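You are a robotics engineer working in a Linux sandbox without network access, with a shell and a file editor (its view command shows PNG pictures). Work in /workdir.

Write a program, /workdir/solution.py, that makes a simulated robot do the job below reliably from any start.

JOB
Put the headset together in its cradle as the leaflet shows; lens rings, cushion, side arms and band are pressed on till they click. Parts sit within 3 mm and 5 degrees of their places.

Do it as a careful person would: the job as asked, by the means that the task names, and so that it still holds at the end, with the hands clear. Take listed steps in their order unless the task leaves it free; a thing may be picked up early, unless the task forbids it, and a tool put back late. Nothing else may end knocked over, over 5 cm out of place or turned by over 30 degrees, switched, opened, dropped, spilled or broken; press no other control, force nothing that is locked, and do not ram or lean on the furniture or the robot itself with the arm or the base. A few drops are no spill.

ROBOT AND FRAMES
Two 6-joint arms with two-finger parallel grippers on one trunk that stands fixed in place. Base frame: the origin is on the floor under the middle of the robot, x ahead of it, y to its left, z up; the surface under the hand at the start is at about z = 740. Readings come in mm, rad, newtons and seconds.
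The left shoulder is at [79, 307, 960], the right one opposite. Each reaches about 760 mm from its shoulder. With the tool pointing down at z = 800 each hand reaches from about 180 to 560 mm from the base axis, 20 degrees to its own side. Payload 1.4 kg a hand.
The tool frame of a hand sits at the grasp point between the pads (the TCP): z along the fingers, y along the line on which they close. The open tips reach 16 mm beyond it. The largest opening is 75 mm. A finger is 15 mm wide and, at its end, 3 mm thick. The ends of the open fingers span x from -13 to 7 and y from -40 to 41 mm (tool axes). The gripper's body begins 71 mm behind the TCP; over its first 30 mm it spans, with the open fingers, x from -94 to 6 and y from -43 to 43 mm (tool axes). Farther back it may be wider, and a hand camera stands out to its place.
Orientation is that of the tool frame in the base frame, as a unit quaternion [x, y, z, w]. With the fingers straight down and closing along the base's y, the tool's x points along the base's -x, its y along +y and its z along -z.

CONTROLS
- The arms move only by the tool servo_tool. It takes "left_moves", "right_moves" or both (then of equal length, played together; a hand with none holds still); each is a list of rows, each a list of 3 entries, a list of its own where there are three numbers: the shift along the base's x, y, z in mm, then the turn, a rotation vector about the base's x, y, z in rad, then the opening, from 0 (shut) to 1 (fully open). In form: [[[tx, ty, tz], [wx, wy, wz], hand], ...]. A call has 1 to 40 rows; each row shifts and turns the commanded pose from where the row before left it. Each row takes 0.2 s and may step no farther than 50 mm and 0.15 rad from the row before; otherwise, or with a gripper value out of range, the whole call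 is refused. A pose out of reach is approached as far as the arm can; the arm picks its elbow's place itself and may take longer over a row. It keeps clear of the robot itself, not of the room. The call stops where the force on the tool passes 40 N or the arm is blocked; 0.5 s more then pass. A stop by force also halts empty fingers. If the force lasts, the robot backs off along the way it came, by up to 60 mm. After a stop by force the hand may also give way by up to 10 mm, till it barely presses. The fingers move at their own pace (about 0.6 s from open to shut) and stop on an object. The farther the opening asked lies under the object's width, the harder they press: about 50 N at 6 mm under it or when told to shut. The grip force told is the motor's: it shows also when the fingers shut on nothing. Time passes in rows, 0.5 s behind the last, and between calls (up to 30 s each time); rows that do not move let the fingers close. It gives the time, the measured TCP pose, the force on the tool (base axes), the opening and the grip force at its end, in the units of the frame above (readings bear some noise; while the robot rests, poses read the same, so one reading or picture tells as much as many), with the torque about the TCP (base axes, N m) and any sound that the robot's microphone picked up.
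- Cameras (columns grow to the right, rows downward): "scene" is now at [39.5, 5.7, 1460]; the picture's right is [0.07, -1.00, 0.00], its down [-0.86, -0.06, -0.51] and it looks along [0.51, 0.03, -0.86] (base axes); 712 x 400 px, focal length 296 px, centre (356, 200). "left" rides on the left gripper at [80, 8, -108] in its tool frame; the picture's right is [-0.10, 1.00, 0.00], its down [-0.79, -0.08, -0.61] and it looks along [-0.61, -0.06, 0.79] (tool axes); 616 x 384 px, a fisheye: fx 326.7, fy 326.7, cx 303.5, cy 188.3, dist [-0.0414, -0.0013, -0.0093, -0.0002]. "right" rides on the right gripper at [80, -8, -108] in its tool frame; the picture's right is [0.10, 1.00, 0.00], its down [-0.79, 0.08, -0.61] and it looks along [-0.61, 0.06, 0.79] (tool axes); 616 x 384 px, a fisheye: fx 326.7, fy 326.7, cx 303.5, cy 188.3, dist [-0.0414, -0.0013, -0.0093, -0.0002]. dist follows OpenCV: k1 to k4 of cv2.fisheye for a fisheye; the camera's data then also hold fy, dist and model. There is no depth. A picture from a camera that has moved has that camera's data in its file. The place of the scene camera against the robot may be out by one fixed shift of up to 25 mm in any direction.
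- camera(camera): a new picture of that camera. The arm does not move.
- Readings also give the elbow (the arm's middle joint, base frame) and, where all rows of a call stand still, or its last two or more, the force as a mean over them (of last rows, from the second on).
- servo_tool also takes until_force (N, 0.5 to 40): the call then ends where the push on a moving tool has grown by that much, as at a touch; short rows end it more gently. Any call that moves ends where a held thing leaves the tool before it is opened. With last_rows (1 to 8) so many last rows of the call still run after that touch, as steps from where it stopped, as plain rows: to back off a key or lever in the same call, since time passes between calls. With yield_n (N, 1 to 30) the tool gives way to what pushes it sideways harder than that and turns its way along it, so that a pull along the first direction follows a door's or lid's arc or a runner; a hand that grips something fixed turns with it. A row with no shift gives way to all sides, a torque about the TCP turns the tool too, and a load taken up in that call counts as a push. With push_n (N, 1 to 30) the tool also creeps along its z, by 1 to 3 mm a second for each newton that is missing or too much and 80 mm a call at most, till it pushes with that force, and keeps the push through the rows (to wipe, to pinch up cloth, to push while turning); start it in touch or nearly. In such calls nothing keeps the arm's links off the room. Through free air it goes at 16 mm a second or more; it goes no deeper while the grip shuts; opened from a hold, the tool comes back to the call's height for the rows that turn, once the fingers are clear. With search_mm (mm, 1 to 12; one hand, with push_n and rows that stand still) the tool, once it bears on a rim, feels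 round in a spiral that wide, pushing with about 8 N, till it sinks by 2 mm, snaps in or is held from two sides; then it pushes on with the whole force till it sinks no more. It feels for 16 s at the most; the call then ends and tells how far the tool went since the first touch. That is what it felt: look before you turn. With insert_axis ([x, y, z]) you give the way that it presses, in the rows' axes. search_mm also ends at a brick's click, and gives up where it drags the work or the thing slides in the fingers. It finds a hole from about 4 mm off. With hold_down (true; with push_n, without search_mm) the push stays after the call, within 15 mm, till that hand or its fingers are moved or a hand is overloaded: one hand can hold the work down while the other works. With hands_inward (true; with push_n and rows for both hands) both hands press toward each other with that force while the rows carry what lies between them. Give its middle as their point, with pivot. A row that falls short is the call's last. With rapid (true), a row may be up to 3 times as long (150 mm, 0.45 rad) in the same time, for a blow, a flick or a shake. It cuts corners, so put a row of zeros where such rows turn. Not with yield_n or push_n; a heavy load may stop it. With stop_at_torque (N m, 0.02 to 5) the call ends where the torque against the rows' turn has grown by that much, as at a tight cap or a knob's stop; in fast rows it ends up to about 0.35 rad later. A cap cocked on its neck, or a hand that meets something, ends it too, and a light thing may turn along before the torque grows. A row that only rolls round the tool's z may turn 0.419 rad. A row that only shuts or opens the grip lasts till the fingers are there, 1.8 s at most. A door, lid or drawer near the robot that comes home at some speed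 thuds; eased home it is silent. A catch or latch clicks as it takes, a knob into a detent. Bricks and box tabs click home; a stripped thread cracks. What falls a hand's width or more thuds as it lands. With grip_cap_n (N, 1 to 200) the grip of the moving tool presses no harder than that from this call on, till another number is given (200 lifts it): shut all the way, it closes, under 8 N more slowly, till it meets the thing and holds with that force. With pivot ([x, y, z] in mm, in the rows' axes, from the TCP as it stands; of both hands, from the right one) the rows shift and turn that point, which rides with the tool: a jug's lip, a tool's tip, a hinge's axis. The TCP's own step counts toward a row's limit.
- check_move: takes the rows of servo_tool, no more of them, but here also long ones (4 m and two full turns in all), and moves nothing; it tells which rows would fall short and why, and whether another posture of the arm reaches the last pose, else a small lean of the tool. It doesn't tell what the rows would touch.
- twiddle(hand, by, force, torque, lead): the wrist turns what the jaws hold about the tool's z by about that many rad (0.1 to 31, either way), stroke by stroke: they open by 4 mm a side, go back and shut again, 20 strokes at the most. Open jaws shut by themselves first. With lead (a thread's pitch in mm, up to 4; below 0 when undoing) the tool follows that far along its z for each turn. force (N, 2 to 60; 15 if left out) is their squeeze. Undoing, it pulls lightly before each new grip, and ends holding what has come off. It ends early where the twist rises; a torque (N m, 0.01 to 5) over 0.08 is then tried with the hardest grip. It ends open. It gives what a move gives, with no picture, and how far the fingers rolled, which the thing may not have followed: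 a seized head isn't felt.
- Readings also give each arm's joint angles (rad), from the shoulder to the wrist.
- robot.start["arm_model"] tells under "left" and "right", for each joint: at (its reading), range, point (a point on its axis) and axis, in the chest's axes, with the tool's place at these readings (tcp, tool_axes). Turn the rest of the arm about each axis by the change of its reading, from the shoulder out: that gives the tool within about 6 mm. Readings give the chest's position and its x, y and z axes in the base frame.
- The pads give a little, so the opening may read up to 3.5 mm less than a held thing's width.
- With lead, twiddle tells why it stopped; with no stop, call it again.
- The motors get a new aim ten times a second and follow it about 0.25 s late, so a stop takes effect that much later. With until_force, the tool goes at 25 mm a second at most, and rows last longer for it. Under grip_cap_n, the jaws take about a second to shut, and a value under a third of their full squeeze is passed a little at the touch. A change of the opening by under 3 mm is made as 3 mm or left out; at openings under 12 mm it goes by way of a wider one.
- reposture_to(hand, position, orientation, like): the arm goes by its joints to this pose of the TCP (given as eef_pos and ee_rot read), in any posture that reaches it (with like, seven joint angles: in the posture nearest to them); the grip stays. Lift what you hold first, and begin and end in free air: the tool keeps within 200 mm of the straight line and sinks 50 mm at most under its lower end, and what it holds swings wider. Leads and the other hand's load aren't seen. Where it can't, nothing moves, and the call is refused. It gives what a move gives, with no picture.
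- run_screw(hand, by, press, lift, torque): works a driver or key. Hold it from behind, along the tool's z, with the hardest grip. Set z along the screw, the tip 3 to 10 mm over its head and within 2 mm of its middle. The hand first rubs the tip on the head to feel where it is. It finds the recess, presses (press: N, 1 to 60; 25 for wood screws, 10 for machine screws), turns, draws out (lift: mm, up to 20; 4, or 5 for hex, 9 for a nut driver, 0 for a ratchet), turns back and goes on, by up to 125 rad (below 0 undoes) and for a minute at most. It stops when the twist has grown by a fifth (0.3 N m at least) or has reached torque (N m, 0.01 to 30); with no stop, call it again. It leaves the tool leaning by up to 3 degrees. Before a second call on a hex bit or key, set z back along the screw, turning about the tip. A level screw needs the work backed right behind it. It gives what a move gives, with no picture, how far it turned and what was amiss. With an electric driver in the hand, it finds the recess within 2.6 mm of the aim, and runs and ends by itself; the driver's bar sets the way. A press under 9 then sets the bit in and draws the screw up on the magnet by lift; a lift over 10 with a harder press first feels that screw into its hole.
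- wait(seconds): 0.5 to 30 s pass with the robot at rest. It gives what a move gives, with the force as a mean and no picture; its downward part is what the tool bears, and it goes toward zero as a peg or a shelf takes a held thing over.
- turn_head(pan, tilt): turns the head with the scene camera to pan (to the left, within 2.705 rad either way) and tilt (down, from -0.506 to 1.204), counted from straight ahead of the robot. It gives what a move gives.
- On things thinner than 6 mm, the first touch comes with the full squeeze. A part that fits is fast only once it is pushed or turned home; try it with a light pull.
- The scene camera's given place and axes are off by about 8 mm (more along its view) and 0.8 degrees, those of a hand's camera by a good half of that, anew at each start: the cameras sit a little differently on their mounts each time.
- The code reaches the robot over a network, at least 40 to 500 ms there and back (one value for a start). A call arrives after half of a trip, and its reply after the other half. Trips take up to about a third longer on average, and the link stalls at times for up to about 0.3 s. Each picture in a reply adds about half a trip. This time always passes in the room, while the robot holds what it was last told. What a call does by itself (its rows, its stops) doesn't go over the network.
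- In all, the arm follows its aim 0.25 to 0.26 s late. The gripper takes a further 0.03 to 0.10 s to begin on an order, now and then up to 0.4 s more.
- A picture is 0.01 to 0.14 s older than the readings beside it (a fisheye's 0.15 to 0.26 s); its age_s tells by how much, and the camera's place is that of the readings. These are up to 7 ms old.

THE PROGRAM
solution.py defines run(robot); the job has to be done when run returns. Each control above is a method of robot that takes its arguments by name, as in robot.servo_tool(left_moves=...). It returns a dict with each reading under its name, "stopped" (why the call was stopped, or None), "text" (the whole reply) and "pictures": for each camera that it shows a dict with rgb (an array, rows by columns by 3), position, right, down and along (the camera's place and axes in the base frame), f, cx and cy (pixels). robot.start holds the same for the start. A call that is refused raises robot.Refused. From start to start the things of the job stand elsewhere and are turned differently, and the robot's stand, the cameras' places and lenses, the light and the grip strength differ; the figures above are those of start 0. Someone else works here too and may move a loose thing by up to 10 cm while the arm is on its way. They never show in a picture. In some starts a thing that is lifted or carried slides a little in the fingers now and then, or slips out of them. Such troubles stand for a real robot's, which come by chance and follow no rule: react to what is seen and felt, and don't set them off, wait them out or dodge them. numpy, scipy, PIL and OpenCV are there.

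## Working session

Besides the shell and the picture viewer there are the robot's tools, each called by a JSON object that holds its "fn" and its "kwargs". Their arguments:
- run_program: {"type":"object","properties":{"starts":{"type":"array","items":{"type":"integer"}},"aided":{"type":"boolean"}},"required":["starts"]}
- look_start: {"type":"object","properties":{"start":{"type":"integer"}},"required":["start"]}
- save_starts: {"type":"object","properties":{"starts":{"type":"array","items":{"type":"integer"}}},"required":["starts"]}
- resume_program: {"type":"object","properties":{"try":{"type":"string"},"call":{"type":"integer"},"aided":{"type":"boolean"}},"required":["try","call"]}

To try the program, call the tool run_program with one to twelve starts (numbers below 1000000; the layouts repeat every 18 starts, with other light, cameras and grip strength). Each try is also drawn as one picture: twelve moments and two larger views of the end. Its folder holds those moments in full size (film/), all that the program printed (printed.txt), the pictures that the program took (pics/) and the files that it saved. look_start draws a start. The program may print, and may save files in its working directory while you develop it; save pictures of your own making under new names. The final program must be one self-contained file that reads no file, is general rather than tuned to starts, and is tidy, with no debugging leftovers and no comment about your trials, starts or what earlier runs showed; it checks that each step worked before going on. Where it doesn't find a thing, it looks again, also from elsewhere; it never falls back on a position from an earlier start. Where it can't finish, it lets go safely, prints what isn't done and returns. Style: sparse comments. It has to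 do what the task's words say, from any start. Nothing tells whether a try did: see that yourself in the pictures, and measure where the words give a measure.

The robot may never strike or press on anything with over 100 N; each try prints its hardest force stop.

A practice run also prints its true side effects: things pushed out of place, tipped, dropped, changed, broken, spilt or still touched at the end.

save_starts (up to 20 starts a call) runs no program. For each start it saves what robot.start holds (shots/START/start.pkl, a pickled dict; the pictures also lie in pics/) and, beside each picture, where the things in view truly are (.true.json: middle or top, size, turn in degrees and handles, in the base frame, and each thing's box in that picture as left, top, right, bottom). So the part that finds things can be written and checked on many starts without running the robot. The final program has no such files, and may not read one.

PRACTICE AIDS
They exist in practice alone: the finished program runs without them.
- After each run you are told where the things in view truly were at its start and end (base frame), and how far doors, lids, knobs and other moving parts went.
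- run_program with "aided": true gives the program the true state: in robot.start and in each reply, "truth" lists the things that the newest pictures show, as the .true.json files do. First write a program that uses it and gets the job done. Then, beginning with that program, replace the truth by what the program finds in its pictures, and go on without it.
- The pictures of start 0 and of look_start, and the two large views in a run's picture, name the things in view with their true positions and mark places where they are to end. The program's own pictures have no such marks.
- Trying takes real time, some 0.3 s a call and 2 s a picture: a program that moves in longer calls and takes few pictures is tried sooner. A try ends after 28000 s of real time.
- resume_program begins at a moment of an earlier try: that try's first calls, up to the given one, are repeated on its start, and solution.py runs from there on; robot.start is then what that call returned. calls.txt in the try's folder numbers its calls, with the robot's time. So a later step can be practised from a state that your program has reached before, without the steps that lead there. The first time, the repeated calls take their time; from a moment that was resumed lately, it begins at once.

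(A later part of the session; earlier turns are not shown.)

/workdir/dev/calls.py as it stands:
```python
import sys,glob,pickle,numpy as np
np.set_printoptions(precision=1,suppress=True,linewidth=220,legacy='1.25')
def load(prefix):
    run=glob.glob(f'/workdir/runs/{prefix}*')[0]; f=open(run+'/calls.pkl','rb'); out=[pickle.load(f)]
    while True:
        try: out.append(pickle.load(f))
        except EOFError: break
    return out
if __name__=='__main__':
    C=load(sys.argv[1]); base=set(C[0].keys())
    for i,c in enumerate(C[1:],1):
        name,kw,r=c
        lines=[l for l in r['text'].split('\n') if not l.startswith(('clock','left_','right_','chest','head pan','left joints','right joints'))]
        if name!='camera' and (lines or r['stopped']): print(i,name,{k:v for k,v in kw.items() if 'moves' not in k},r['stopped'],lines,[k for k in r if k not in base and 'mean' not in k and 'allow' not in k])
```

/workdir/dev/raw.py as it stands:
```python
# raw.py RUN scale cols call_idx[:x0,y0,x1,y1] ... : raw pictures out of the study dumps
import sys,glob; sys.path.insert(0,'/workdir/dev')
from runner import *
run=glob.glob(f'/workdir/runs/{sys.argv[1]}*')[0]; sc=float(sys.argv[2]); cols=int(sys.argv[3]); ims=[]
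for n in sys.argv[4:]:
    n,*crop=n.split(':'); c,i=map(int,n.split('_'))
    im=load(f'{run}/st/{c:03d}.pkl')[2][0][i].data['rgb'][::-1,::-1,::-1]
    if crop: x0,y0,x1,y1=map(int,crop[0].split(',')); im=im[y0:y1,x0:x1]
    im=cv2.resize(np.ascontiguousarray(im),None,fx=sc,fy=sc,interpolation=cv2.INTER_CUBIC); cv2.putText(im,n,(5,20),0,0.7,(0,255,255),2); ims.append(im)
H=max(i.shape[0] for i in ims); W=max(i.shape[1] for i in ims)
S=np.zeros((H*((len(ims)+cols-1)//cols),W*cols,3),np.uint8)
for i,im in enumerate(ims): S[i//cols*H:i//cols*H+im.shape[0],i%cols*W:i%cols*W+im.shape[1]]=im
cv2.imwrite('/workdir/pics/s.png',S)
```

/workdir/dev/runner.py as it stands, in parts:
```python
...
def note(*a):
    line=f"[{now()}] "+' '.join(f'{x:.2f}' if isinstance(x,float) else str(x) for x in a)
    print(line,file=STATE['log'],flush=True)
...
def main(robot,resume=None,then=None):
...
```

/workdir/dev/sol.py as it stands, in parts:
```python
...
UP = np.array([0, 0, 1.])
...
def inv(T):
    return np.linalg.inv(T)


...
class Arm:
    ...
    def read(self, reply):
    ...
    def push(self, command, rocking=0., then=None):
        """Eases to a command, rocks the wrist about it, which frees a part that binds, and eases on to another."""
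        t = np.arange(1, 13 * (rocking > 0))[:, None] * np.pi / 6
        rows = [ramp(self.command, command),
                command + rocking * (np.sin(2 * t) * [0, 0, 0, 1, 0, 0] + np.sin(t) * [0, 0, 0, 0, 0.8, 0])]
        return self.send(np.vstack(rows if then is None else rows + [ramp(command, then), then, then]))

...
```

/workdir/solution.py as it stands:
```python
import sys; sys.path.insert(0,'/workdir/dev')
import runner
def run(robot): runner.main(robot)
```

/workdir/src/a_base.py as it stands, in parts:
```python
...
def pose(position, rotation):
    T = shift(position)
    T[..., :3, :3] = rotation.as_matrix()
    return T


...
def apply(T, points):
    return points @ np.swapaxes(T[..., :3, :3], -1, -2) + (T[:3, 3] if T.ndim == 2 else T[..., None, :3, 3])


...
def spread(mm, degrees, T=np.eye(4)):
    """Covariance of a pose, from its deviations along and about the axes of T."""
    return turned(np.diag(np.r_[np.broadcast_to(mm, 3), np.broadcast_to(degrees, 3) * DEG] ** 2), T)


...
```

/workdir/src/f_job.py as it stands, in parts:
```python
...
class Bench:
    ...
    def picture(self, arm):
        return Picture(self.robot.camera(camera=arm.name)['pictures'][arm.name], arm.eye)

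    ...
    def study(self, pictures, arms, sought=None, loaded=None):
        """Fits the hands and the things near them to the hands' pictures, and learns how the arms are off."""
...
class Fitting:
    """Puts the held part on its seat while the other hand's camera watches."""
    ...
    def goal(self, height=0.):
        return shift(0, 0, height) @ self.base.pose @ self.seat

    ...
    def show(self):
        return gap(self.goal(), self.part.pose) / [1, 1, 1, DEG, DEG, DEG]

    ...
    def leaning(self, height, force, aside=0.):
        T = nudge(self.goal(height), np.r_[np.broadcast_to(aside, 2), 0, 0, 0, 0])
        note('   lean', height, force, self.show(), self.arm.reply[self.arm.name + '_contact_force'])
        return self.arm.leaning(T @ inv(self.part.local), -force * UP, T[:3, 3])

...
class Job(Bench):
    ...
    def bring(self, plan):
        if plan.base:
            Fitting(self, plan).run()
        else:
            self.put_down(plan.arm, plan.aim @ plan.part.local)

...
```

{"fn": "run_program", "kwargs": {"starts": [0,3,8,9,10,11,12,13,14,15,16,17]}}

```text
start 0: the program ran to its end; ended at 1042 s after 463 calls; force stops 0; side effects: none; picture: runs/020_start0/film.png
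truly, at the start (base frame, mm): spacer frame middle [436.0, 202.0, 746.0], turned 10.0 degrees; lens ring middle [386.0, -210.0, 747.0], turned 65.0 degrees; side arm middle [475.0, -214.0, 807.0], turned 24.0 degrees; lens ring middle [607.0, -246.0, 747.0], turned 18.0 degrees; side arm middle [516.0, -196.0, 807.0], turned 24.0 degrees; face cushion middle [434.0, 383.0, 754.0], turned 141.0 degrees; battery band middle [618.0, -498.0, 794.0], turned 72.0 degrees; slotted block middle [496.0, -205.0, 752.0], turned 24.0 degrees; headset visor middle [500.0, -30.0, 783.0], turned -90.0 degrees; band rest middle [608.0, -432.0, 751.0], turned -28.0 degrees
truly, at the end (base frame, mm): spacer frame middle [499.0, -30.0, 800.0], turned -90.0 degrees; lens ring middle [509.0, -62.0, 802.0], turned 34.0 degrees; side arm middle [500.0, -124.0, 832.0], turned 90.0 degrees; lens ring middle [509.0, 2.0, 802.0], turned -101.0 degrees; side arm middle [499.0, 64.0, 832.0], turned 91.0 degrees; face cushion middle [499.0, -30.0, 820.0], turned -90.0 degrees; battery band middle [499.0, -30.0, 919.0], turned 90.0 degrees
the fingers missed the lens ring
the lens ring would not go on
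The headset is together.

start 3: the program ran to its end; ended at 592 s after 241 calls; force stops 0; side effects: none; picture: runs/020_start3/film.png
truly, at the start (base frame, mm): spacer frame middle [377.0, 256.0, 746.0], turned 10.0 degrees; lens ring middle [360.0, 43.0, 747.0], turned -122.0 degrees; side arm middle [482.0, -81.0, 807.0], turned 1.0 degrees; lens ring middle [353.0, -172.0, 747.0], turned 175.0 degrees; side arm middle [527.0, -80.0, 807.0], turned 1.0 degrees; face cushion middle [398.0, 457.0, 754.0], turned 59.0 degrees; battery band middle [596.0, -338.0, 794.0], turned 83.0 degrees; slotted block middle [505.0, -81.0, 752.0], turned 1.0 degrees; band rest middle [512.0, -286.0, 751.0], turned -1.0 degrees; headset visor middle [500.0, 70.0, 783.0], turned -90.0 degrees
truly, at the end (base frame, mm): spacer frame middle [499.0, 68.0, 800.0], turned -91.0 degrees; lens ring middle [510.0, 101.0, 802.0], turned -135.0 degrees; side arm middle [501.0, 163.0, 832.0], turned -93.0 degrees; lens ring middle [509.0, 37.0, 802.0], turned 173.0 degrees; side arm middle [499.0, -25.0, 832.0], turned 89.0 degrees; face cushion middle [500.0, 69.0, 820.0], turned -91.0 degrees; battery band middle [500.0, 69.0, 919.0], turned 89.0 degrees
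no free way for the right arm
The headset is together.

start 8: the program ran to its end; ended at 1588 s after 667 calls; force stops 0; side effects: loan arm is still touched; picture: runs/020_start8/film.png
truly, at the start (base frame, mm): spacer frame middle [610.0, 219.0, 746.0], turned -2.0 degrees; lens ring middle [360.0, 84.0, 747.0], turned 128.0 degrees; side arm middle [397.0, -192.0, 807.0], turned -16.0 degrees; lens ring middle [404.0, 5.0, 747.0], turned -84.0 degrees; side arm middle [441.0, -205.0, 807.0], turned -16.0 degrees; face cushion middle [598.0, 448.0, 754.0], turned -5.0 degrees; battery band middle [508.0, -394.0, 798.0], turned -7.0 degrees; slotted block middle [419.0, -198.0, 752.0], turned -16.0 degrees; band rest middle [564.0, -393.0, 751.0], turned -20.0 degrees; headset visor middle [550.0, 20.0, 783.0], turned -90.0 degrees
truly, at the end (base frame, mm): spacer frame middle [272.0, -182.0, 787.0], turned 162.0 degrees; lens ring middle [299.0, -202.0, 795.0], turned 53.0 degrees; side arm middle [350.0, -211.0, 840.0], turned -18.0 degrees; lens ring middle [239.0, -182.0, 782.0], turned 169.0 degrees; side arm middle [178.0, -154.0, 798.0], turned 162.0 degrees; face cushion middle [268.0, -182.0, 807.0], turned 162.0 degrees; battery band middle [508.0, -394.0, 798.0], turned -7.0 degrees; headset visor middle [276.0, -182.0, 771.0], turned 162.0 degrees
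the cushion did not click
the cushion did not click
the fingers missed the cushion
the cushion did not click
the side arm could not be made out in the hand
the side arm could not be made out in the hand
the side arm could not be made out in the hand
the side arm was not found
the side arm was not found
the side arm was not found
the side arm was not found
the side arm was not found
no way to take the side arm
the side arm was not found
Not put on: side arm, band

start 9: the program ran to its end; ended at 646 s after 265 calls; force stops 0; side effects: none; picture: runs/020_start9/film.png
truly, at the start (base frame, mm): spacer frame middle [345.0, 161.0, 746.0], turned 166.0 degrees; lens ring middle [600.0, -138.0, 747.0], turned 68.0 degrees; side arm middle [562.0, -4.0, 807.0], turned 18.0 degrees; lens ring middle [481.0, -16.0, 747.0], turned -96.0 degrees; side arm middle [605.0, 9.0, 807.0], turned 18.0 degrees; face cushion middle [380.0, 583.0, 754.0], turned -76.0 degrees; battery band middle [442.0, -251.0, 798.0], turned -15.0 degrees; band rest middle [508.0, -249.0, 751.0], turned -5.0 degrees; headset visor middle [500.0, 170.0, 783.0], turned -90.0 degrees; slotted block middle [584.0, 3.0, 752.0], turned 18.0 degrees
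truly, at the end (base frame, mm): spacer frame middle [499.0, 169.0, 800.0], turned -90.0 degrees; lens ring middle [509.0, 137.0, 802.0], turned 126.0 degrees; side arm middle [499.0, 263.0, 832.0], turned -90.0 degrees; lens ring middle [509.0, 201.0, 802.0], turned -141.0 degrees; side arm middle [500.0, 75.0, 832.0], turned 89.0 degrees; face cushion middle [499.0, 169.0, 820.0], turned -90.0 degrees; battery band middle [499.0, 169.0, 919.0], turned 91.0 degrees
The headset is together.

start 10: the program ran to its end; ended at 742 s after 344 calls; force stops 0; side effects: none; picture: runs/020_start10/film.png
truly, at the start (base frame, mm): spacer frame middle [380.0, 255.0, 746.0], turned -104.0 degrees; lens ring middle [405.0, -109.0, 747.0], turned 50.0 degrees; side arm middle [481.0, -164.0, 807.0], turned -1.0 degrees; lens ring middle [497.0, -52.0, 747.0], turned 125.0 degrees; side arm middle [526.0, -164.0, 807.0], turned -1.0 degrees; face cushion middle [563.0, 450.0, 754.0], turned 89.0 degrees; battery band middle [459.0, -285.0, 798.0], turned 39.0 degrees; headset visor middle [550.0, 120.0, 783.0], turned -90.0 degrees; slotted block middle [504.0, -164.0, 752.0], turned -1.0 degrees; band rest middle [541.0, -256.0, 751.0], turned 6.0 degrees
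truly, at the end (base frame, mm): spacer frame middle [550.0, 119.0, 800.0], turned -90.0 degrees; lens ring middle [561.0, 152.0, 802.0], turned 34.0 degrees; side arm middle [551.0, 25.0, 832.0], turned 90.0 degrees; lens ring middle [561.0, 88.0, 802.0], turned 122.0 degrees; side arm middle [550.0, 213.0, 832.0], turned -90.0 degrees; face cushion middle [551.0, 119.0, 820.0], turned -90.0 degrees; battery band middle [551.0, 119.0, 919.0], turned 91.0 degrees
The headset is together.

start 11: the program ran to its end; ended at 591 s after 267 calls; force stops 0; side effects: none; picture: runs/020_start11/film.png
truly, at the start (base frame, mm): spacer frame middle [359.0, 318.0, 746.0], turned -119.0 degrees; lens ring middle [334.0, -116.0, 747.0], turned -20.0 degrees; side arm middle [476.0, -5.0, 807.0], turned -28.0 degrees; lens ring middle [360.0, 102.0, 747.0], turned 158.0 degrees; side arm middle [516.0, -27.0, 807.0], turned -28.0 degrees; face cushion middle [559.0, 422.0, 754.0], turned 12.0 degrees; battery band middle [505.0, -285.0, 798.0], turned 81.0 degrees; headset visor middle [500.0, 170.0, 783.0], turned -90.0 degrees; slotted block middle [496.0, -16.0, 752.0], turned -28.0 degrees; band rest middle [561.0, -235.0, 751.0], turned -29.0 degrees
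truly, at the end (base frame, mm): spacer frame middle [500.0, 170.0, 800.0], turned -91.0 degrees; lens ring middle [511.0, 202.0, 802.0], turned -22.0 degrees; side arm middle [500.0, 76.0, 832.0], turned -91.0 degrees; lens ring middle [510.0, 138.0, 802.0], turned -2.0 degrees; side arm middle [501.0, 264.0, 832.0], turned -91.0 degrees; face cushion middle [501.0, 170.0, 820.0], turned -91.0 degrees; battery band middle [501.0, 170.0, 919.0], turned 90.0 degrees
The headset is together.

start 12: the program ran to its end; ended at 550 s after 238 calls; force stops 0; side effects: none; picture: runs/020_start12/film.png
truly, at the start (base frame, mm): spacer frame middle [444.0, 273.0, 746.0], turned -177.0 degrees; lens ring middle [309.0, -36.0, 747.0], turned -104.0 degrees; side arm middle [363.0, -221.0, 807.0], turned 11.0 degrees; lens ring middle [492.0, -90.0, 747.0], turned 127.0 degrees; side arm middle [407.0, -212.0, 807.0], turned 11.0 degrees; face cushion middle [362.0, 450.0, 754.0], turned 175.0 degrees; battery band middle [589.0, -352.0, 794.0], turned -126.0 degrees; slotted block middle [385.0, -217.0, 752.0], turned 11.0 degrees; band rest middle [480.0, -305.0, 751.0], turned 0.0 degrees
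truly, at the end (base frame, mm): spacer frame middle [499.0, 70.0, 800.0], turned -90.0 degrees; lens ring middle [509.0, 101.0, 802.0], turned -104.0 degrees; side arm middle [499.0, -25.0, 832.0], turned 89.0 degrees; lens ring middle [509.0, 37.0, 802.0], turned 158.0 degrees; side arm middle [499.0, 163.0, 832.0], turned 90.0 degrees; face cushion middle [499.0, 69.0, 820.0], turned -90.0 degrees; battery band middle [499.0, 69.0, 919.0], turned -90.0 degrees
The headset is together.

start 13: the program ran to its end; ended at 1470 s after 678 calls; force stops 0; side effects: none; picture: runs/020_start13/film.png
truly, at the start (base frame, mm): spacer frame middle [484.0, 305.0, 746.0], turned 161.0 degrees; lens ring middle [458.0, 143.0, 747.0], turned 152.0 degrees; side arm middle [468.0, -215.0, 807.0], turned -17.0 degrees; lens ring middle [397.0, -18.0, 747.0], turned 178.0 degrees; side arm middle [511.0, -228.0, 807.0], turned -17.0 degrees; face cushion middle [699.0, 381.0, 754.0], turned 141.0 degrees; battery band middle [549.0, -342.0, 798.0], turned 172.0 degrees
truly, at the end (base frame, mm): spacer frame middle [601.0, 71.0, 800.0], turned -90.0 degrees; lens ring middle [611.0, 103.0, 802.0], turned 122.0 degrees; side arm middle [601.0, 165.0, 832.0], turned -90.0 degrees; lens ring middle [611.0, 39.0, 802.0], turned -166.0 degrees; side arm middle [601.0, -23.0, 832.0], turned -91.0 degrees; face cushion middle [601.0, 71.0, 820.0], turned -90.0 degrees; battery band middle [480.0, 203.0, 762.0], turned -125.0 degrees; headset visor middle [601.0, 71.0, 783.0], turned -90.0 degrees; leaflet middle [781.0, 55.0, 873.0], turned -88.0 degrees; slotted block middle [490.0, -223.0, 752.0], turned -17.0 degrees
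the cushion did not click
the cushion did not click
the cushion did not click
the cushion did not click
the cushion did not click
the fingers missed the band
the band would not go on
the fingers missed the band
no free way for the right arm
no free way for the right arm
no free way for the right arm
no free way for the right arm
", line 1768, in run
    job.work()
    ~~~~~~~~^^
  File "/workdir/dev/sol.py", line 1760, in work
    self.park(arm)
    ~~~~~~~~~^^^^^
  File "/workdir/dev/sol.py", line 1187, in park
    self.travel(arm, arm.park)
    ~~~~~~~~~~~^^^^^^^^^^^^^^^
  File "/workdir/dev/sol.py", line 1183, in travel
    raise Trouble(f'no free way for the {arm.name} arm')
sol.Trouble: no free way for the right arm

start 14: the program ran to its end; ended at 800 s after 398 calls; force stops 0; side effects: none; picture: runs/020_start14/film.png
truly, at the start (base frame, mm): spacer frame middle [546.0, 252.0, 746.0], turned -11.0 degrees; lens ring middle [470.0, 95.0, 747.0], turned -167.0 degrees; side arm middle [450.0, -196.0, 807.0], turned -12.0 degrees; lens ring middle [433.0, -47.0, 747.0], turned 174.0 degrees; side arm middle [494.0, -205.0, 807.0], turned -12.0 degrees; face cushion middle [467.0, 446.0, 754.0], turned -117.0 degrees; battery band middle [682.0, -401.0, 798.0], turned 108.0 degrees; slotted block middle [472.0, -200.0, 752.0], turned -12.0 degrees
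truly, at the end (base frame, mm): spacer frame middle [600.0, 70.0, 800.0], turned -91.0 degrees; lens ring middle [609.0, 38.0, 802.0], turned 177.0 degrees; side arm middle [598.0, -24.0, 832.0], turned -92.0 degrees; lens ring middle [611.0, 102.0, 802.0], turned 174.0 degrees; side arm middle [682.0, -67.0, 752.0], turned -62.0 degrees; face cushion middle [600.0, 70.0, 820.0], turned -91.0 degrees; battery band middle [682.0, -401.0, 798.0], turned 108.0 degrees
the cushion did not click
the cushion did not click
the cushion did not click
the cushion did not click
the side arm has turned too far in the fingers
no place to leave the side arm
the left arm was stopped on its way
no way to take the side arm
no way to take the side arm
no way to take the side arm
no way to take the side arm
no way to take the side arm
no way to take the side arm
no way to take the side arm
Not put on: side arm, band

start 15: the program ran to its end; ended at 524 s after 253 calls; force stops 0; side effects: none; picture: runs/020_start15/film.png
truly, at the start (base frame, mm): spacer frame middle [370.0, 372.0, 746.0], turned -175.0 degrees; lens ring middle [333.0, 193.0, 747.0], turned 153.0 degrees; side arm middle [496.0, -71.0, 807.0], turned 12.0 degrees; lens ring middle [365.0, -26.0, 747.0], turned 84.0 degrees; side arm middle [540.0, -62.0, 807.0], turned 12.0 degrees; face cushion middle [396.0, 540.0, 754.0], turned -139.0 degrees; battery band middle [560.0, -268.0, 798.0], turned 149.0 degrees; headset visor middle [500.0, 170.0, 783.0], turned -90.0 degrees; slotted block middle [518.0, -66.0, 752.0], turned 12.0 degrees; band rest middle [529.0, -192.0, 751.0], turned 2.0 degrees; leaflet middle [714.0, 165.0, 873.0], turned -83.0 degrees
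truly, at the end (base frame, mm): spacer frame middle [500.0, 170.0, 800.0], turned -89.0 degrees; lens ring middle [510.0, 202.0, 802.0], turned 134.0 degrees; side arm middle [499.0, 264.0, 832.0], turned 91.0 degrees; lens ring middle [511.0, 138.0, 802.0], turned 129.0 degrees; side arm middle [502.0, 76.0, 832.0], turned 91.0 degrees; face cushion middle [500.0, 170.0, 820.0], turned -89.0 degrees; battery band middle [500.0, 170.0, 919.0], turned -89.0 degrees
the lens ring is no longer where it was
The headset is together.

start 16: the program ran to its end; ended at 641 s after 292 calls; force stops 0; side effects: none; picture: runs/020_start16/film.png
truly, at the start (base frame, mm): spacer frame middle [459.0, 261.0, 746.0], turned -20.0 degrees; lens ring middle [347.0, -26.0, 747.0], turned 130.0 degrees; side arm middle [400.0, -197.0, 807.0], turned -15.0 degrees; lens ring middle [539.0, -96.0, 747.0], turned -40.0 degrees; side arm middle [443.0, -208.0, 807.0], turned -15.0 degrees; face cushion middle [512.0, 427.0, 754.0], turned -27.0 degrees; battery band middle [511.0, -400.0, 798.0], turned -130.0 degrees; slotted block middle [422.0, -203.0, 752.0], turned -15.0 degrees; band rest middle [480.0, -305.0, 751.0], turned 0.0 degrees; headset visor middle [500.0, 70.0, 783.0], turned -90.0 degrees
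truly, at the end (base frame, mm): spacer frame middle [499.0, 69.0, 800.0], turned -90.0 degrees; lens ring middle [509.0, 101.0, 802.0], turned 130.0 degrees; side arm middle [500.0, -25.0, 832.0], turned -89.0 degrees; lens ring middle [510.0, 37.0, 802.0], turned 4.0 degrees; side arm middle [499.0, 163.0, 832.0], turned -90.0 degrees; face cushion middle [499.0, 69.0, 820.0], turned -90.0 degrees; battery band middle [499.0, 69.0, 919.0], turned -90.0 degrees
the side arm could not be made out in the hand
The headset is together.

start 17: the program ran to its end; ended at 595 s after 267 calls; force stops 0; side effects: none; picture: runs/020_start17/film.png
truly, at the start (base frame, mm): spacer frame middle [369.0, 193.0, 746.0], turned 83.0 degrees; lens ring middle [354.0, -97.0, 747.0], turned 66.0 degrees; side arm middle [471.0, -132.0, 807.0], turned 21.0 degrees; lens ring middle [603.0, -77.0, 747.0], turned 2.0 degrees; side arm middle [513.0, -116.0, 807.0], turned 21.0 degrees; face cushion middle [467.0, 413.0, 754.0], turned 14.0 degrees; battery band middle [394.0, -383.0, 794.0], turned -171.0 degrees; band rest middle [396.0, -325.0, 751.0], turned 26.0 degrees; slotted block middle [492.0, -124.0, 752.0], turned 21.0 degrees; headset visor middle [500.0, 70.0, 783.0], turned -90.0 degrees
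truly, at the end (base frame, mm): spacer frame middle [500.0, 69.0, 800.0], turned -90.0 degrees; lens ring middle [511.0, 101.0, 802.0], turned 65.0 degrees; side arm middle [500.0, -25.0, 832.0], turned 90.0 degrees; lens ring middle [510.0, 37.0, 802.0], turned -15.0 degrees; side arm middle [501.0, 163.0, 832.0], turned 88.0 degrees; face cushion middle [501.0, 69.0, 820.0], turned -91.0 degrees; battery band middle [501.0, 69.0, 919.0], turned -91.0 degrees
The headset is together.
```

```bash
cd /workdir; python3 dev/sm.py 020 | sed -e 's/the //g' | cut -c1-900
```

```text
0: moved243 |31 leR9 s |56 leR11 <64 fingers missed lens ring> moved49 |66 leR2 a a a a a a a a <245 lens ring would not go on> |257 leL11 s |284 spL3 slid17mm/23d@295 |322 cuL16~ |338 cuL3 s |367 siR23 s |401 siR22 s |430 baR90k s END463
3: |24 leL11 s |52 leL9 s |77 spL1 |112 cuL0 s |140 siL62 s |177 siR62 s |206 baR100 <206 no free way for right arm> |208 baR26k s END241
8: |24 leR12 s |54 leL11 s |80 spL102 |114 cuL5 !b <143 cushion did not click> |146 cuR29 !b <176 cushion did not click> |179 cuL5 <189 fingers missed cushion> |192 cuR29 !b !b <224 cushion did not click> |227 cuL2 s |257 siL26 !b !b slid7mm/3d@286 a <305 side arm could not be made out in hand> slid15mm/8d@314 |338 siR23 a a s |402 siL24 <428 side arm could not be made out in hand> <447 side arm could not be made out in hand> moved109 moved240 moved117 <486 side arm was not found> moved107 moved25 <520 side arm was not found> moved127 moved197 moved46 moved218 <556 side arm was not found> moved311 moved305 moved423 <594 side arm was not found> moved349 moved92 <628 side arm was not found> moved97 <633 no way to take side arm> moved42 <666 side arm was not found> END667
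9: |24 leL11 s |53 leR14 s |81 spL24 |114 cuL0 a s |154 siL61 s |193 siR63 s |229 baR28 s END265
10: moved52 |24 leL11 s |52 leL11 s |80 spL2 |112 cuL21~ |130 cuL1 s |160 siR24~ a a |212 siL24 s |245 siR63 s !b !r |280 baR28 a s END344
11: |24 leL5 s |50 leL9 s |75 spL0 |107 cuL1 s |135 siL59 s |170 siR26 a s |213 baR21~ |233 baR28 s END267
12: |24 leR12 s |50 leL9 s |78 spL26 |110 cuL25 s |139 siL26 s |171 siL26 s |203 baR27 s END238
13: |24 leL13 s |57 leL12 s |83 spL142 |115 cuL72~ |135 cuL5 !b <164 cushion did not click> |167 cuL6 !b !b <195 cushion did not click> |198 cuR31 !b !b <233 cushion did not click> |236 cuL6 !b !b <269 cushion did not click> |272 cuR31 !b !b !b <303 cushion did not click> |306 cuL3 s |333 siR25~ !b !b a !b !b slid13mm/10d@363 !b !b a !b !b |399 siL26 s |439 siR25 s !b |476 baR97 <488 fingers missed band> |490 baR99k a a a a a !b a a a <653 band would not go on> |665 baR52 <678 fingers missed band> <678 no free way for right arm> <678 no free way for right arm> <678 no free way for right arm> <678 no free way for right arm> END678
14: |24 leL13 s |49 leL13 s |77 spL5 |111 cuL5 !b !b <140 cushion did not click> |143 cuR31 !b !b !r <175 cushion did not click> |178 cuL6 !b !b <210 cushion did not click> |213 cuR31 !b !b !r <244 cushion did not click> |247 cuL6 !b s !b |279 siR25~ !b slid13mm/10d@306 a !b !b slid14mm/10d@311 !b !b a !b !b slid15mm/10d@328 <334 side arm has turned too far in fingers> <335 no place to leave side arm> !r <338 left arm was stopped on its way> |340 siR25 slid11mm/1d@356 s moved103 <381 no way to take side arm> <383 no way to take side arm> <385 no way to take side arm> <387 no way to take side arm> <391 no way to take side arm> <395 no way to take side arm> <397 no way to take side arm> END398
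15: |24 leL4 <27 lens ring is no longer where it was> |29 leL4 s moved94 |60 leL7 s |89 spL24 |122 cuL24 s |155 siL23 s |189 siR63 s |220 baR27 s END253
16: |24 leR12 s |52 leL9 s |79 spL1 |110 cuL1 s |139 siR27 <167 side arm could not be made out in hand> |197 siR23 s |229 siL23 s |263 baR26 s END292
17: |24 leL9 s |51 leR13 s |82 spL16 |113 cuL0 s |144 siL23 s |174 siR62 a a s |235 baR27 s END267
```

```bash
cd /workdir && W=170 ./nv 020_start14 126 'hunt|settle|find|study|checkpoint' | head -14; W=170 ./nv 020_start14 160 'hunt|settle|find|study|checkpoint' | head -14;  python3 dev/blocked.py 020_start14 60 12; cat > /tmp/t.py <<'E'
import sys; sys.path.insert(0,'/workdir/dev')
from calls import load
C=load('020_start14')
for i in (134,135,136): print(i,C[i][2]['text'][:420].replace('\n',' | '),len(list(C[i][1].values())[0]))
E
python3 /tmp/t.py
```

```text
[128] seen [-2.6 -2.1 18.1 -0.3 0.2 0.1] 0.84/399 0.86/372 blur 0.43 [-0.1 0.1 0.1 0 -0.1 0 ]
[129] before [0.1 0.3 12.7 0.1 -0.1 -0.2]
[133] seen [0.5 -0.8 1.4 -0.3 -0.2 -0.1] 0.76/402 0.73/442 blur 0.51 [-0 -0.1 -0.1 0.2 -0.1 0.1]
[133] lean 0 21 [0.5 -0.8 1.4 -0.3 -0.2 -0.1] [1.8, -1.4, 1.1]
[133] lean 0 0.50 [0.5 -0.8 1.4 -0.3 -0.2 -0.1] [1.8, -1.4, 1.1]
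[134] lean 0 27 [-1.1 -1.1 1.5 -0.2 0.5 0.2] [-2.4, 1.0, 0.4]
[134] lean 0 0.50 [-1.1 -1.1 1.5 -0.2 0.5 0.2] [-2.4, 1.0, 0.4]
[135] !! left [] stopped in row 15 (left hand): the arm was blocked; the commanded pose is now the measured one 11.40
[135] lean 0 33 [0 -0.4 -0.3 0.2 0 0.4] [0.1, 0.5, 3.7]
[135] lean 0 0.50 [0 -0.4 -0.3 0.2 0 0.4] [0.1, 0.5, 3.7]
[136] !! left [] stopped in row 11 (left hand): the arm was blocked; the commanded pose is now the measured one 11.10
[137] opened [-1.1 1.5 -0.6 0.7 0.9 1 ]
[140] after [-0.3 -0.1 1.2 -0 -0.1 0.1] 0.77 901
[140] TROUBLE the cushion did not click
[160] seen [2.3 -1.5 16.3 -0 -0.2 -0 ] 0.86/357 0.84/443 blur 0.44 [0 0.1 -0.1 -0 -0.1 0 ]
[164] before [0.3 -1.1 12.5 0.1 0 -0.1]
[168] seen [0.4 0.6 2.2 0.4 -0.5 -0 ] 0.83/351 0.80/464 blur 0.53 [-0.1 0.3 0 -0.2 -0.2 -0.1]
[168] lean 0 21 [0.4 0.6 2.2 0.4 -0.5 -0 ] [0.8, 0.7, 0.5]
[168] lean 0 0.50 [0.4 0.6 2.2 0.4 -0.5 -0 ] [0.8, 0.7, 0.5]
[169] lean 0 27 [0.4 -0.2 1.4 -0.1 -0.1 -0.1] [-1.3, -1.0, 0.5]
[169] lean 0 0.50 [0.4 -0.2 1.4 -0.1 -0.1 -0.1] [-1.3, -1.0, 0.5]
[170] !! right [] stopped in row 15 (right hand): the arm was blocked; the commanded pose is now the measured one 10.20
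[170] lean 0 33 [1.2 1.5 1.1 0.8 -1.4 0 ] [-6.9, -5.8, 4.7]
[170] lean 0 0.50 [1.2 1.5 1.1 0.8 -1.4 0 ] [-6.9, -5.8, 4.7]
[171] !! right [] stopped in row 11 (right hand): the arm was blocked; the commanded pose is now the measured one 10.20
[172] !! right ["right hand out of reach, approached as far as the arm can: row 1 (row 1: the arm cant take that pose from this posture; short by 0.0 mm and 0.07 rad)"] N
[172] opened [1.4 1.7 1.7 -0.1 0.6 0 ]
[175] after [0.1 0.6 1.5 0.1 0.2 -0.2] 0.79 928
20_start14 135 l STOP 15/34 200mm 0.64rad dq [-0.  20.8 12.  30.8  7.2  1.4] F 4 tilt 32
20_start14 136 l STOP 11/36 242mm 0.82rad dq [ 0.  25.2 14.  42.4  6.2  1.9] F 6 tilt 32
20_start14 170 r STOP 15/38 266mm 0.80rad dq [ 0.9 23.1 15.3 41.2  5.7 -3.5] F 10 tilt 47
20_start14 171 r STOP 11/40 256mm 0.79rad dq [ 0.7 22.8 11.  44.8  3.2 -3.5] F 15 tilt 45
20_start14 205 l STOP 12/34 203mm 0.63rad dq [-0.9 19.  15.4 28.   4.6  1.7] F 6 tilt 33
20_start14 206 l STOP 10/37 220mm 0.69rad dq [-0.8 21.4 16.3 30.5  2.7  1.9] F 5 tilt 33
20_start14 239 r STOP 14/38 247mm 0.82rad dq [-0.  23.5  5.2 53.2  5.4 -2. ] F 9 tilt 46
20_start14 240 r STOP 11/40 251mm 0.82rad dq [-0.3 23.4  7.1 51.5  2.8 -1.7] F 10 tilt 43
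20_start14 273 l STOP 12/34 203mm 0.65rad dq [-0.8 19.3 12.7 32.7  5.4  1.5] F 4 tilt 34
20_start14 274 l STOP 10/37 221mm 0.70rad dq [-0.9 21.  15.6 33.1  3.6  2. ] F 5 tilt 34
20_start14 300 r      5/5 74mm 0.21rad dq [-1.2  9.5 -2.  13.9  2.9 -0.9] F 16 tilt 62
20_start14 301 r      5/5 87mm 0.27rad dq [-1.2 10.4 -2.4 18.8  3.7 -0.7] F 15 tilt 63
134 clock: 273.6 | left_eef_pos: [567.7, 93.7, 824.5] | left_ee_rot: [0.369, 0.886, -0.127, 0.249] | left_contact_force: [-2.4, 1.0, 0.4] | left_mean force: [-1.7, 0.36, 0.22] | left_wrist_torque: [-0.01, 0.0, -0.01] | left_width: 11.4 | left_finger_force: 58.8 | left_joint angles: [0.333, 0.897, 0.0, 1.199, 0.545, 1.295, -0.386] | left_elbow: [273.9, 226.1, 1125.0] | right_eef_pos: [600.8, -32.6, 891.7] | right_ee_rot: [0.819, -0.313, -0.136 30
135 clock: 277.2 | left_eef_pos: [568.7, 94.1, 823.2] | left_ee_rot: [0.369, 0.886, -0.121, 0.252] | left_contact_force: [0.1, 0.5, 3.7] | left_wrist_torque: [-0.11, 0.14, 0.0] | left_width: 11.4 | left_finger_force: 59.0 | left_joint angles: [0.335, 0.897, 0.0, 1.208, 0.531, 1.306, -0.386] | left_elbow: [273.9, 226.1, 1125.0] | right_eef_pos: [600.9, -33.1, 892.1] | right_ee_rot: [0.819, -0.314, -0.136, -0.462] | right_contact_force: [-0.2,  34
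136 clock: 279.7 | left_eef_pos: [569.3, 93.4, 823.4] | left_ee_rot: [0.367, 0.888, -0.122, 0.25] | left_contact_force: [-1.1, 0.4, 5.4] | left_wrist_torque: [-0.05, 0.14, 0.02] | left_width: 11.1 | left_finger_force: 58.8 | left_joint angles: [0.335, 0.904, 0.0, 1.192, 0.543, 1.307, -0.38] | left_elbow: [275.1, 225.2, 1122.9] | right_eef_pos: [601.1, -33.5, 892.0] | right_ee_rot: [0.819, -0.314, -0.136, -0.462] | right_contact_force: [-1.4,  36
```

```bash
cd /workdir && ls runs/020_start14/ck | tr '\n' ' '; cat > dev/x1.py <<'E'
import sys; sys.path.insert(0,'/workdir/dev')
import runner; from runner import *
def press(self):
    arm=self.arm
    def cmd(force,dx=0,dy=0):
        T=self.goal(0); return arm.leaning(T@inv(self.part.local),-force*UP,apply(self.base.pose@self.seat,np.array([dx,dy,0.])))
    def line():
        F=np.array(arm.reply[arm.name+'_contact_force']); M=np.array(arm.reply[arm.name+'_wrist_torque'])*1000
        R=self.goal()[:3,:3]; Mc=M+np.cross(arm.tool.pose[:3,3]-self.goal()[:3,3],F); F,Mc=R.T@F,R.T@Mc
        return F,np.array([-Mc[1],Mc[0]])/max(F[2],1)
    for force,dx,dy in [(12,0,0),(12,0,20),(12,0,-20),(12,20,0),(12,-20,0)]:
        arm.push(cmd(force,dx,dy),0.015); a=line(); r=self.show(); was=self.part.local
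        pics=[self.bench.picture(x) for x in self.watchers]
        self.bench.study(pics,self.watchers,{self.part:spread(1.5,1.5)},loaded=arm); note('X',force,dx,dy,*a,'read',r,'seen',self.show()); self.part.local=was; arm.read(arm.reply)
        arm.push(cmd(0.5))
    for force,dx,dy in [(21,0,-15),(21,15,0),(21,-15,0),(21,0,15),(21,0,30),(21,15,15),(21,-15,15)]:
        arm.push(cmd(force,dx,dy),0.015,cmd(0.5)); note('X',force,dx,dy,self.show(),arm.sounds)
        if arm.sounds: break
Fitting.press=press
def run(robot): runner.main(robot,'/workdir/runs/020_start14/ck/121.pkl',lambda job: job.bring(job.x))
E
cp solution.py dev/wrapper.py; cp dev/x1.py solution.py
```

```text
022.pkl 031.pkl 046.pkl 059.pkl 074.pkl 086.pkl 108.pkl 121.pkl 140.pkl 151.pkl 175.pkl 189.pkl 210.pkl 222.pkl 244.pkl 258.pkl 276.pkl 289.pkl 337.pkl 338.pkl 352.pkl 378.pkl 381.pkl 383.pkl 385.pkl 387.pkl 391.pkl 395.pkl 
```

{"fn": "resume_program", "kwargs": {"try": "020_start14", "call": 121}}

```text
start 14: the program ran to its end; ended at 364 s after 48 calls; force stops 0; side effects: none; picture: runs/021_start14/film.png
truly, at the start (base frame, mm): spacer frame middle [546.0, 252.0, 746.0], turned -11.0 degrees; lens ring middle [470.0, 95.0, 747.0], turned -167.0 degrees; side arm middle [450.0, -196.0, 807.0], turned -12.0 degrees; lens ring middle [433.0, -47.0, 747.0], turned 174.0 degrees; side arm middle [494.0, -205.0, 807.0], turned -12.0 degrees; face cushion middle [467.0, 446.0, 754.0], turned -117.0 degrees; battery band middle [682.0, -401.0, 798.0], turned 108.0 degrees; slotted block middle [472.0, -200.0, 752.0], turned -12.0 degrees
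truly, at the end (base frame, mm): spacer frame middle [600.0, 70.0, 800.0], turned -91.0 degrees; lens ring middle [609.0, 38.0, 802.0], turned 178.0 degrees; side arm middle [450.0, -196.0, 807.0], turned -12.0 degrees; lens ring middle [610.0, 102.0, 802.0], turned 175.0 degrees; side arm middle [494.0, -205.0, 807.0], turned -12.0 degrees; face cushion middle [599.0, 71.0, 821.0], turned -91.0 degrees; battery band middle [682.0, -401.0, 798.0], turned 108.0 degrees; headset visor middle [600.0, 70.0, 783.0], turned -91.0 degrees; slotted block middle [472.0, -200.0, 752.0], turned -12.0 degrees; leaflet middle [838.0, 123.0, 873.0], turned -106.0 degrees; band rest middle [633.0, -322.0, 751.0], turned 4.0 degrees
/121.pkl',lambda job: job.bring(job.x))
                                                                                         ~~~~~~~~~^^^^^^^
  File "/workdir/dev/sol.py", line 1707, in bring
    Fitting(self, plan).run()
    ~~~~~~~~~~~~~~~~~~~~~~~^^
  File "/workdir/dev/sol.py", line 1537, in run
    raise Trouble(f'the {part.kind.name} did not click')
sol.Trouble: the cushion did not click
```

```bash
cd /workdir && W=200 ./nv 021_start14 0 'hunt|settle|find|study|checkpoint' | grep -E "X|!!|seen|heard"; grep -B1 "X 12" runs/021_start14/notes.txt | grep -o "^\[[0-9]*\]" | uniq | tr '\n' ' '; python3 dev/raw.py 021_start14 1 2 136_0 136_1
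```

```text
[125] seen [1.6 4.1 25.2 -0.1 0.4 6.7] 0.83/404 0.83/297 blur 0.50 [-0.2 3.8 -0.4 -3.9 -0.3 -5.7]
[130] seen [-1.1 -1.5 15.1 -0.1 -0.1 -0.1] 0.84/403 0.83/396 blur 0.60 [-0.1 0 0.1 0.1 -0.1 -0 ]
[138] seen [-0.1 -0.1 1.5 -0.3 -0.1 -0.2] 0.70/401 0.77/440 blur 0.51 [-0.1 -0.1 0 0.2 -0.2 0.1]
[141] X 12 0 0 [-0.9 -0.8 10.3] [-14.6 -4.7] read [-3.8 2.1 -2.6 0.7 0.9 -0 ] seen [-0 -0.2 1.1 -0.1 -0.3 -0.2]
[145] X 12 0 20 [1.3 -0.6 11.6] [-32.3 -19.9] read [-4.7 2.3 -3.6 0.7 1.3 0.2] seen [-0.1 -0.3 1 -0.3 -0.4 -0.1]
[149] X 12 0 -20 [1.1 0.3 11 ] [-24.7 -31 ] read [-2 2.6 -2.1 0.9 0.6 0.2] seen [0 -0.3 1.1 -0.1 -0.7 -0.2]
[153] X 12 20 0 [1 -0.2 11 ] [-28.8 -29 ] read [-2.8 3.5 -2.4 1.1 0.7 0.4] seen [0 -0.4 1 -0.2 -1.1 -0.3]
[157] X 12 -20 0 [0.1 -0 11.2] [-38.9 -33.3] read [-4 0.7 -3.3 0.3 1.1 0.3] seen [0.2 -0.3 1.1 -0.6 -1.1 -0.4]
[159] X 21 0 -15 [0.6 -0.8 2.8 -0.3 0.3 0.4] []
[160] X 21 15 0 [0.3 0.1 2.1 -0.3 0.4 0.4] []
[161] X 21 -15 0 [0.2 0.1 1.9 -0.1 0.4 0.6] []
[162] X 21 0 15 [0.9 -0.6 3.3 -0.4 0 0.7] []
[163] X 21 0 30 [0.2 -2.3 3.3 -0.5 0.1 0.6] []
[164] X 21 15 15 [0.7 -1.2 2.2 -0.2 0.4 0.7] []
[165] X 21 -15 15 [0.6 -0.5 1.7 -0.6 0.8 0.9] []
[141] [145] [149] [153] [157] Traceback (most recent call last):
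  File "/workdir/dev/raw.py", line 7, in <module>
    im=load(f'{run}/st/{c:03d}.pkl')[2][0][i].data['rgb'][::-1,::-1,::-1]
       ~~~~^^^^^^^^^^^^^^^^^^^^^^^^^
  File "/workdir/dev/runner.py", line 32, in load
    return U(open(path,'rb')).load()
             ~~~~^^^^^^^^^^^
FileNotFoundError: [Errno 2] No such file or directory: '/workdir/runs/021_start14/st/136.pkl'
```

View /workdir/pics/s.png

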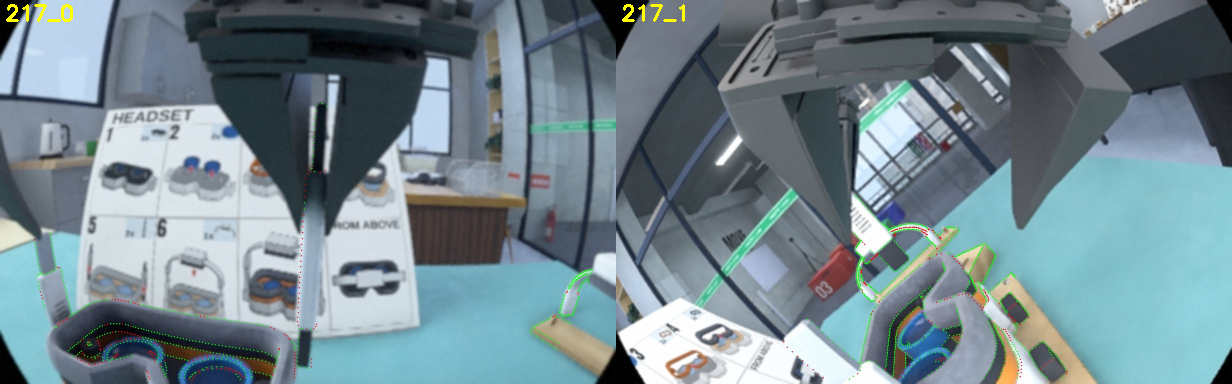

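```bash
cd /workdir && cp dev/wrapper.py solution.py && cat solution.py && wc -l src/* && cat src/f_job.py
```

```text
import sys; sys.path.insert(0,'/workdir/dev')
import runner
def run(robot): runner.main(robot)
      0 src/__pycache__
    129 src/a_base.py
    225 src/b_shapes.py
    338 src/c_vision.py
    285 src/d_arm.py
    112 src/e_plan.py
    684 src/f_job.py
   1773 totalwc: src/__pycache__: Is a directory
```

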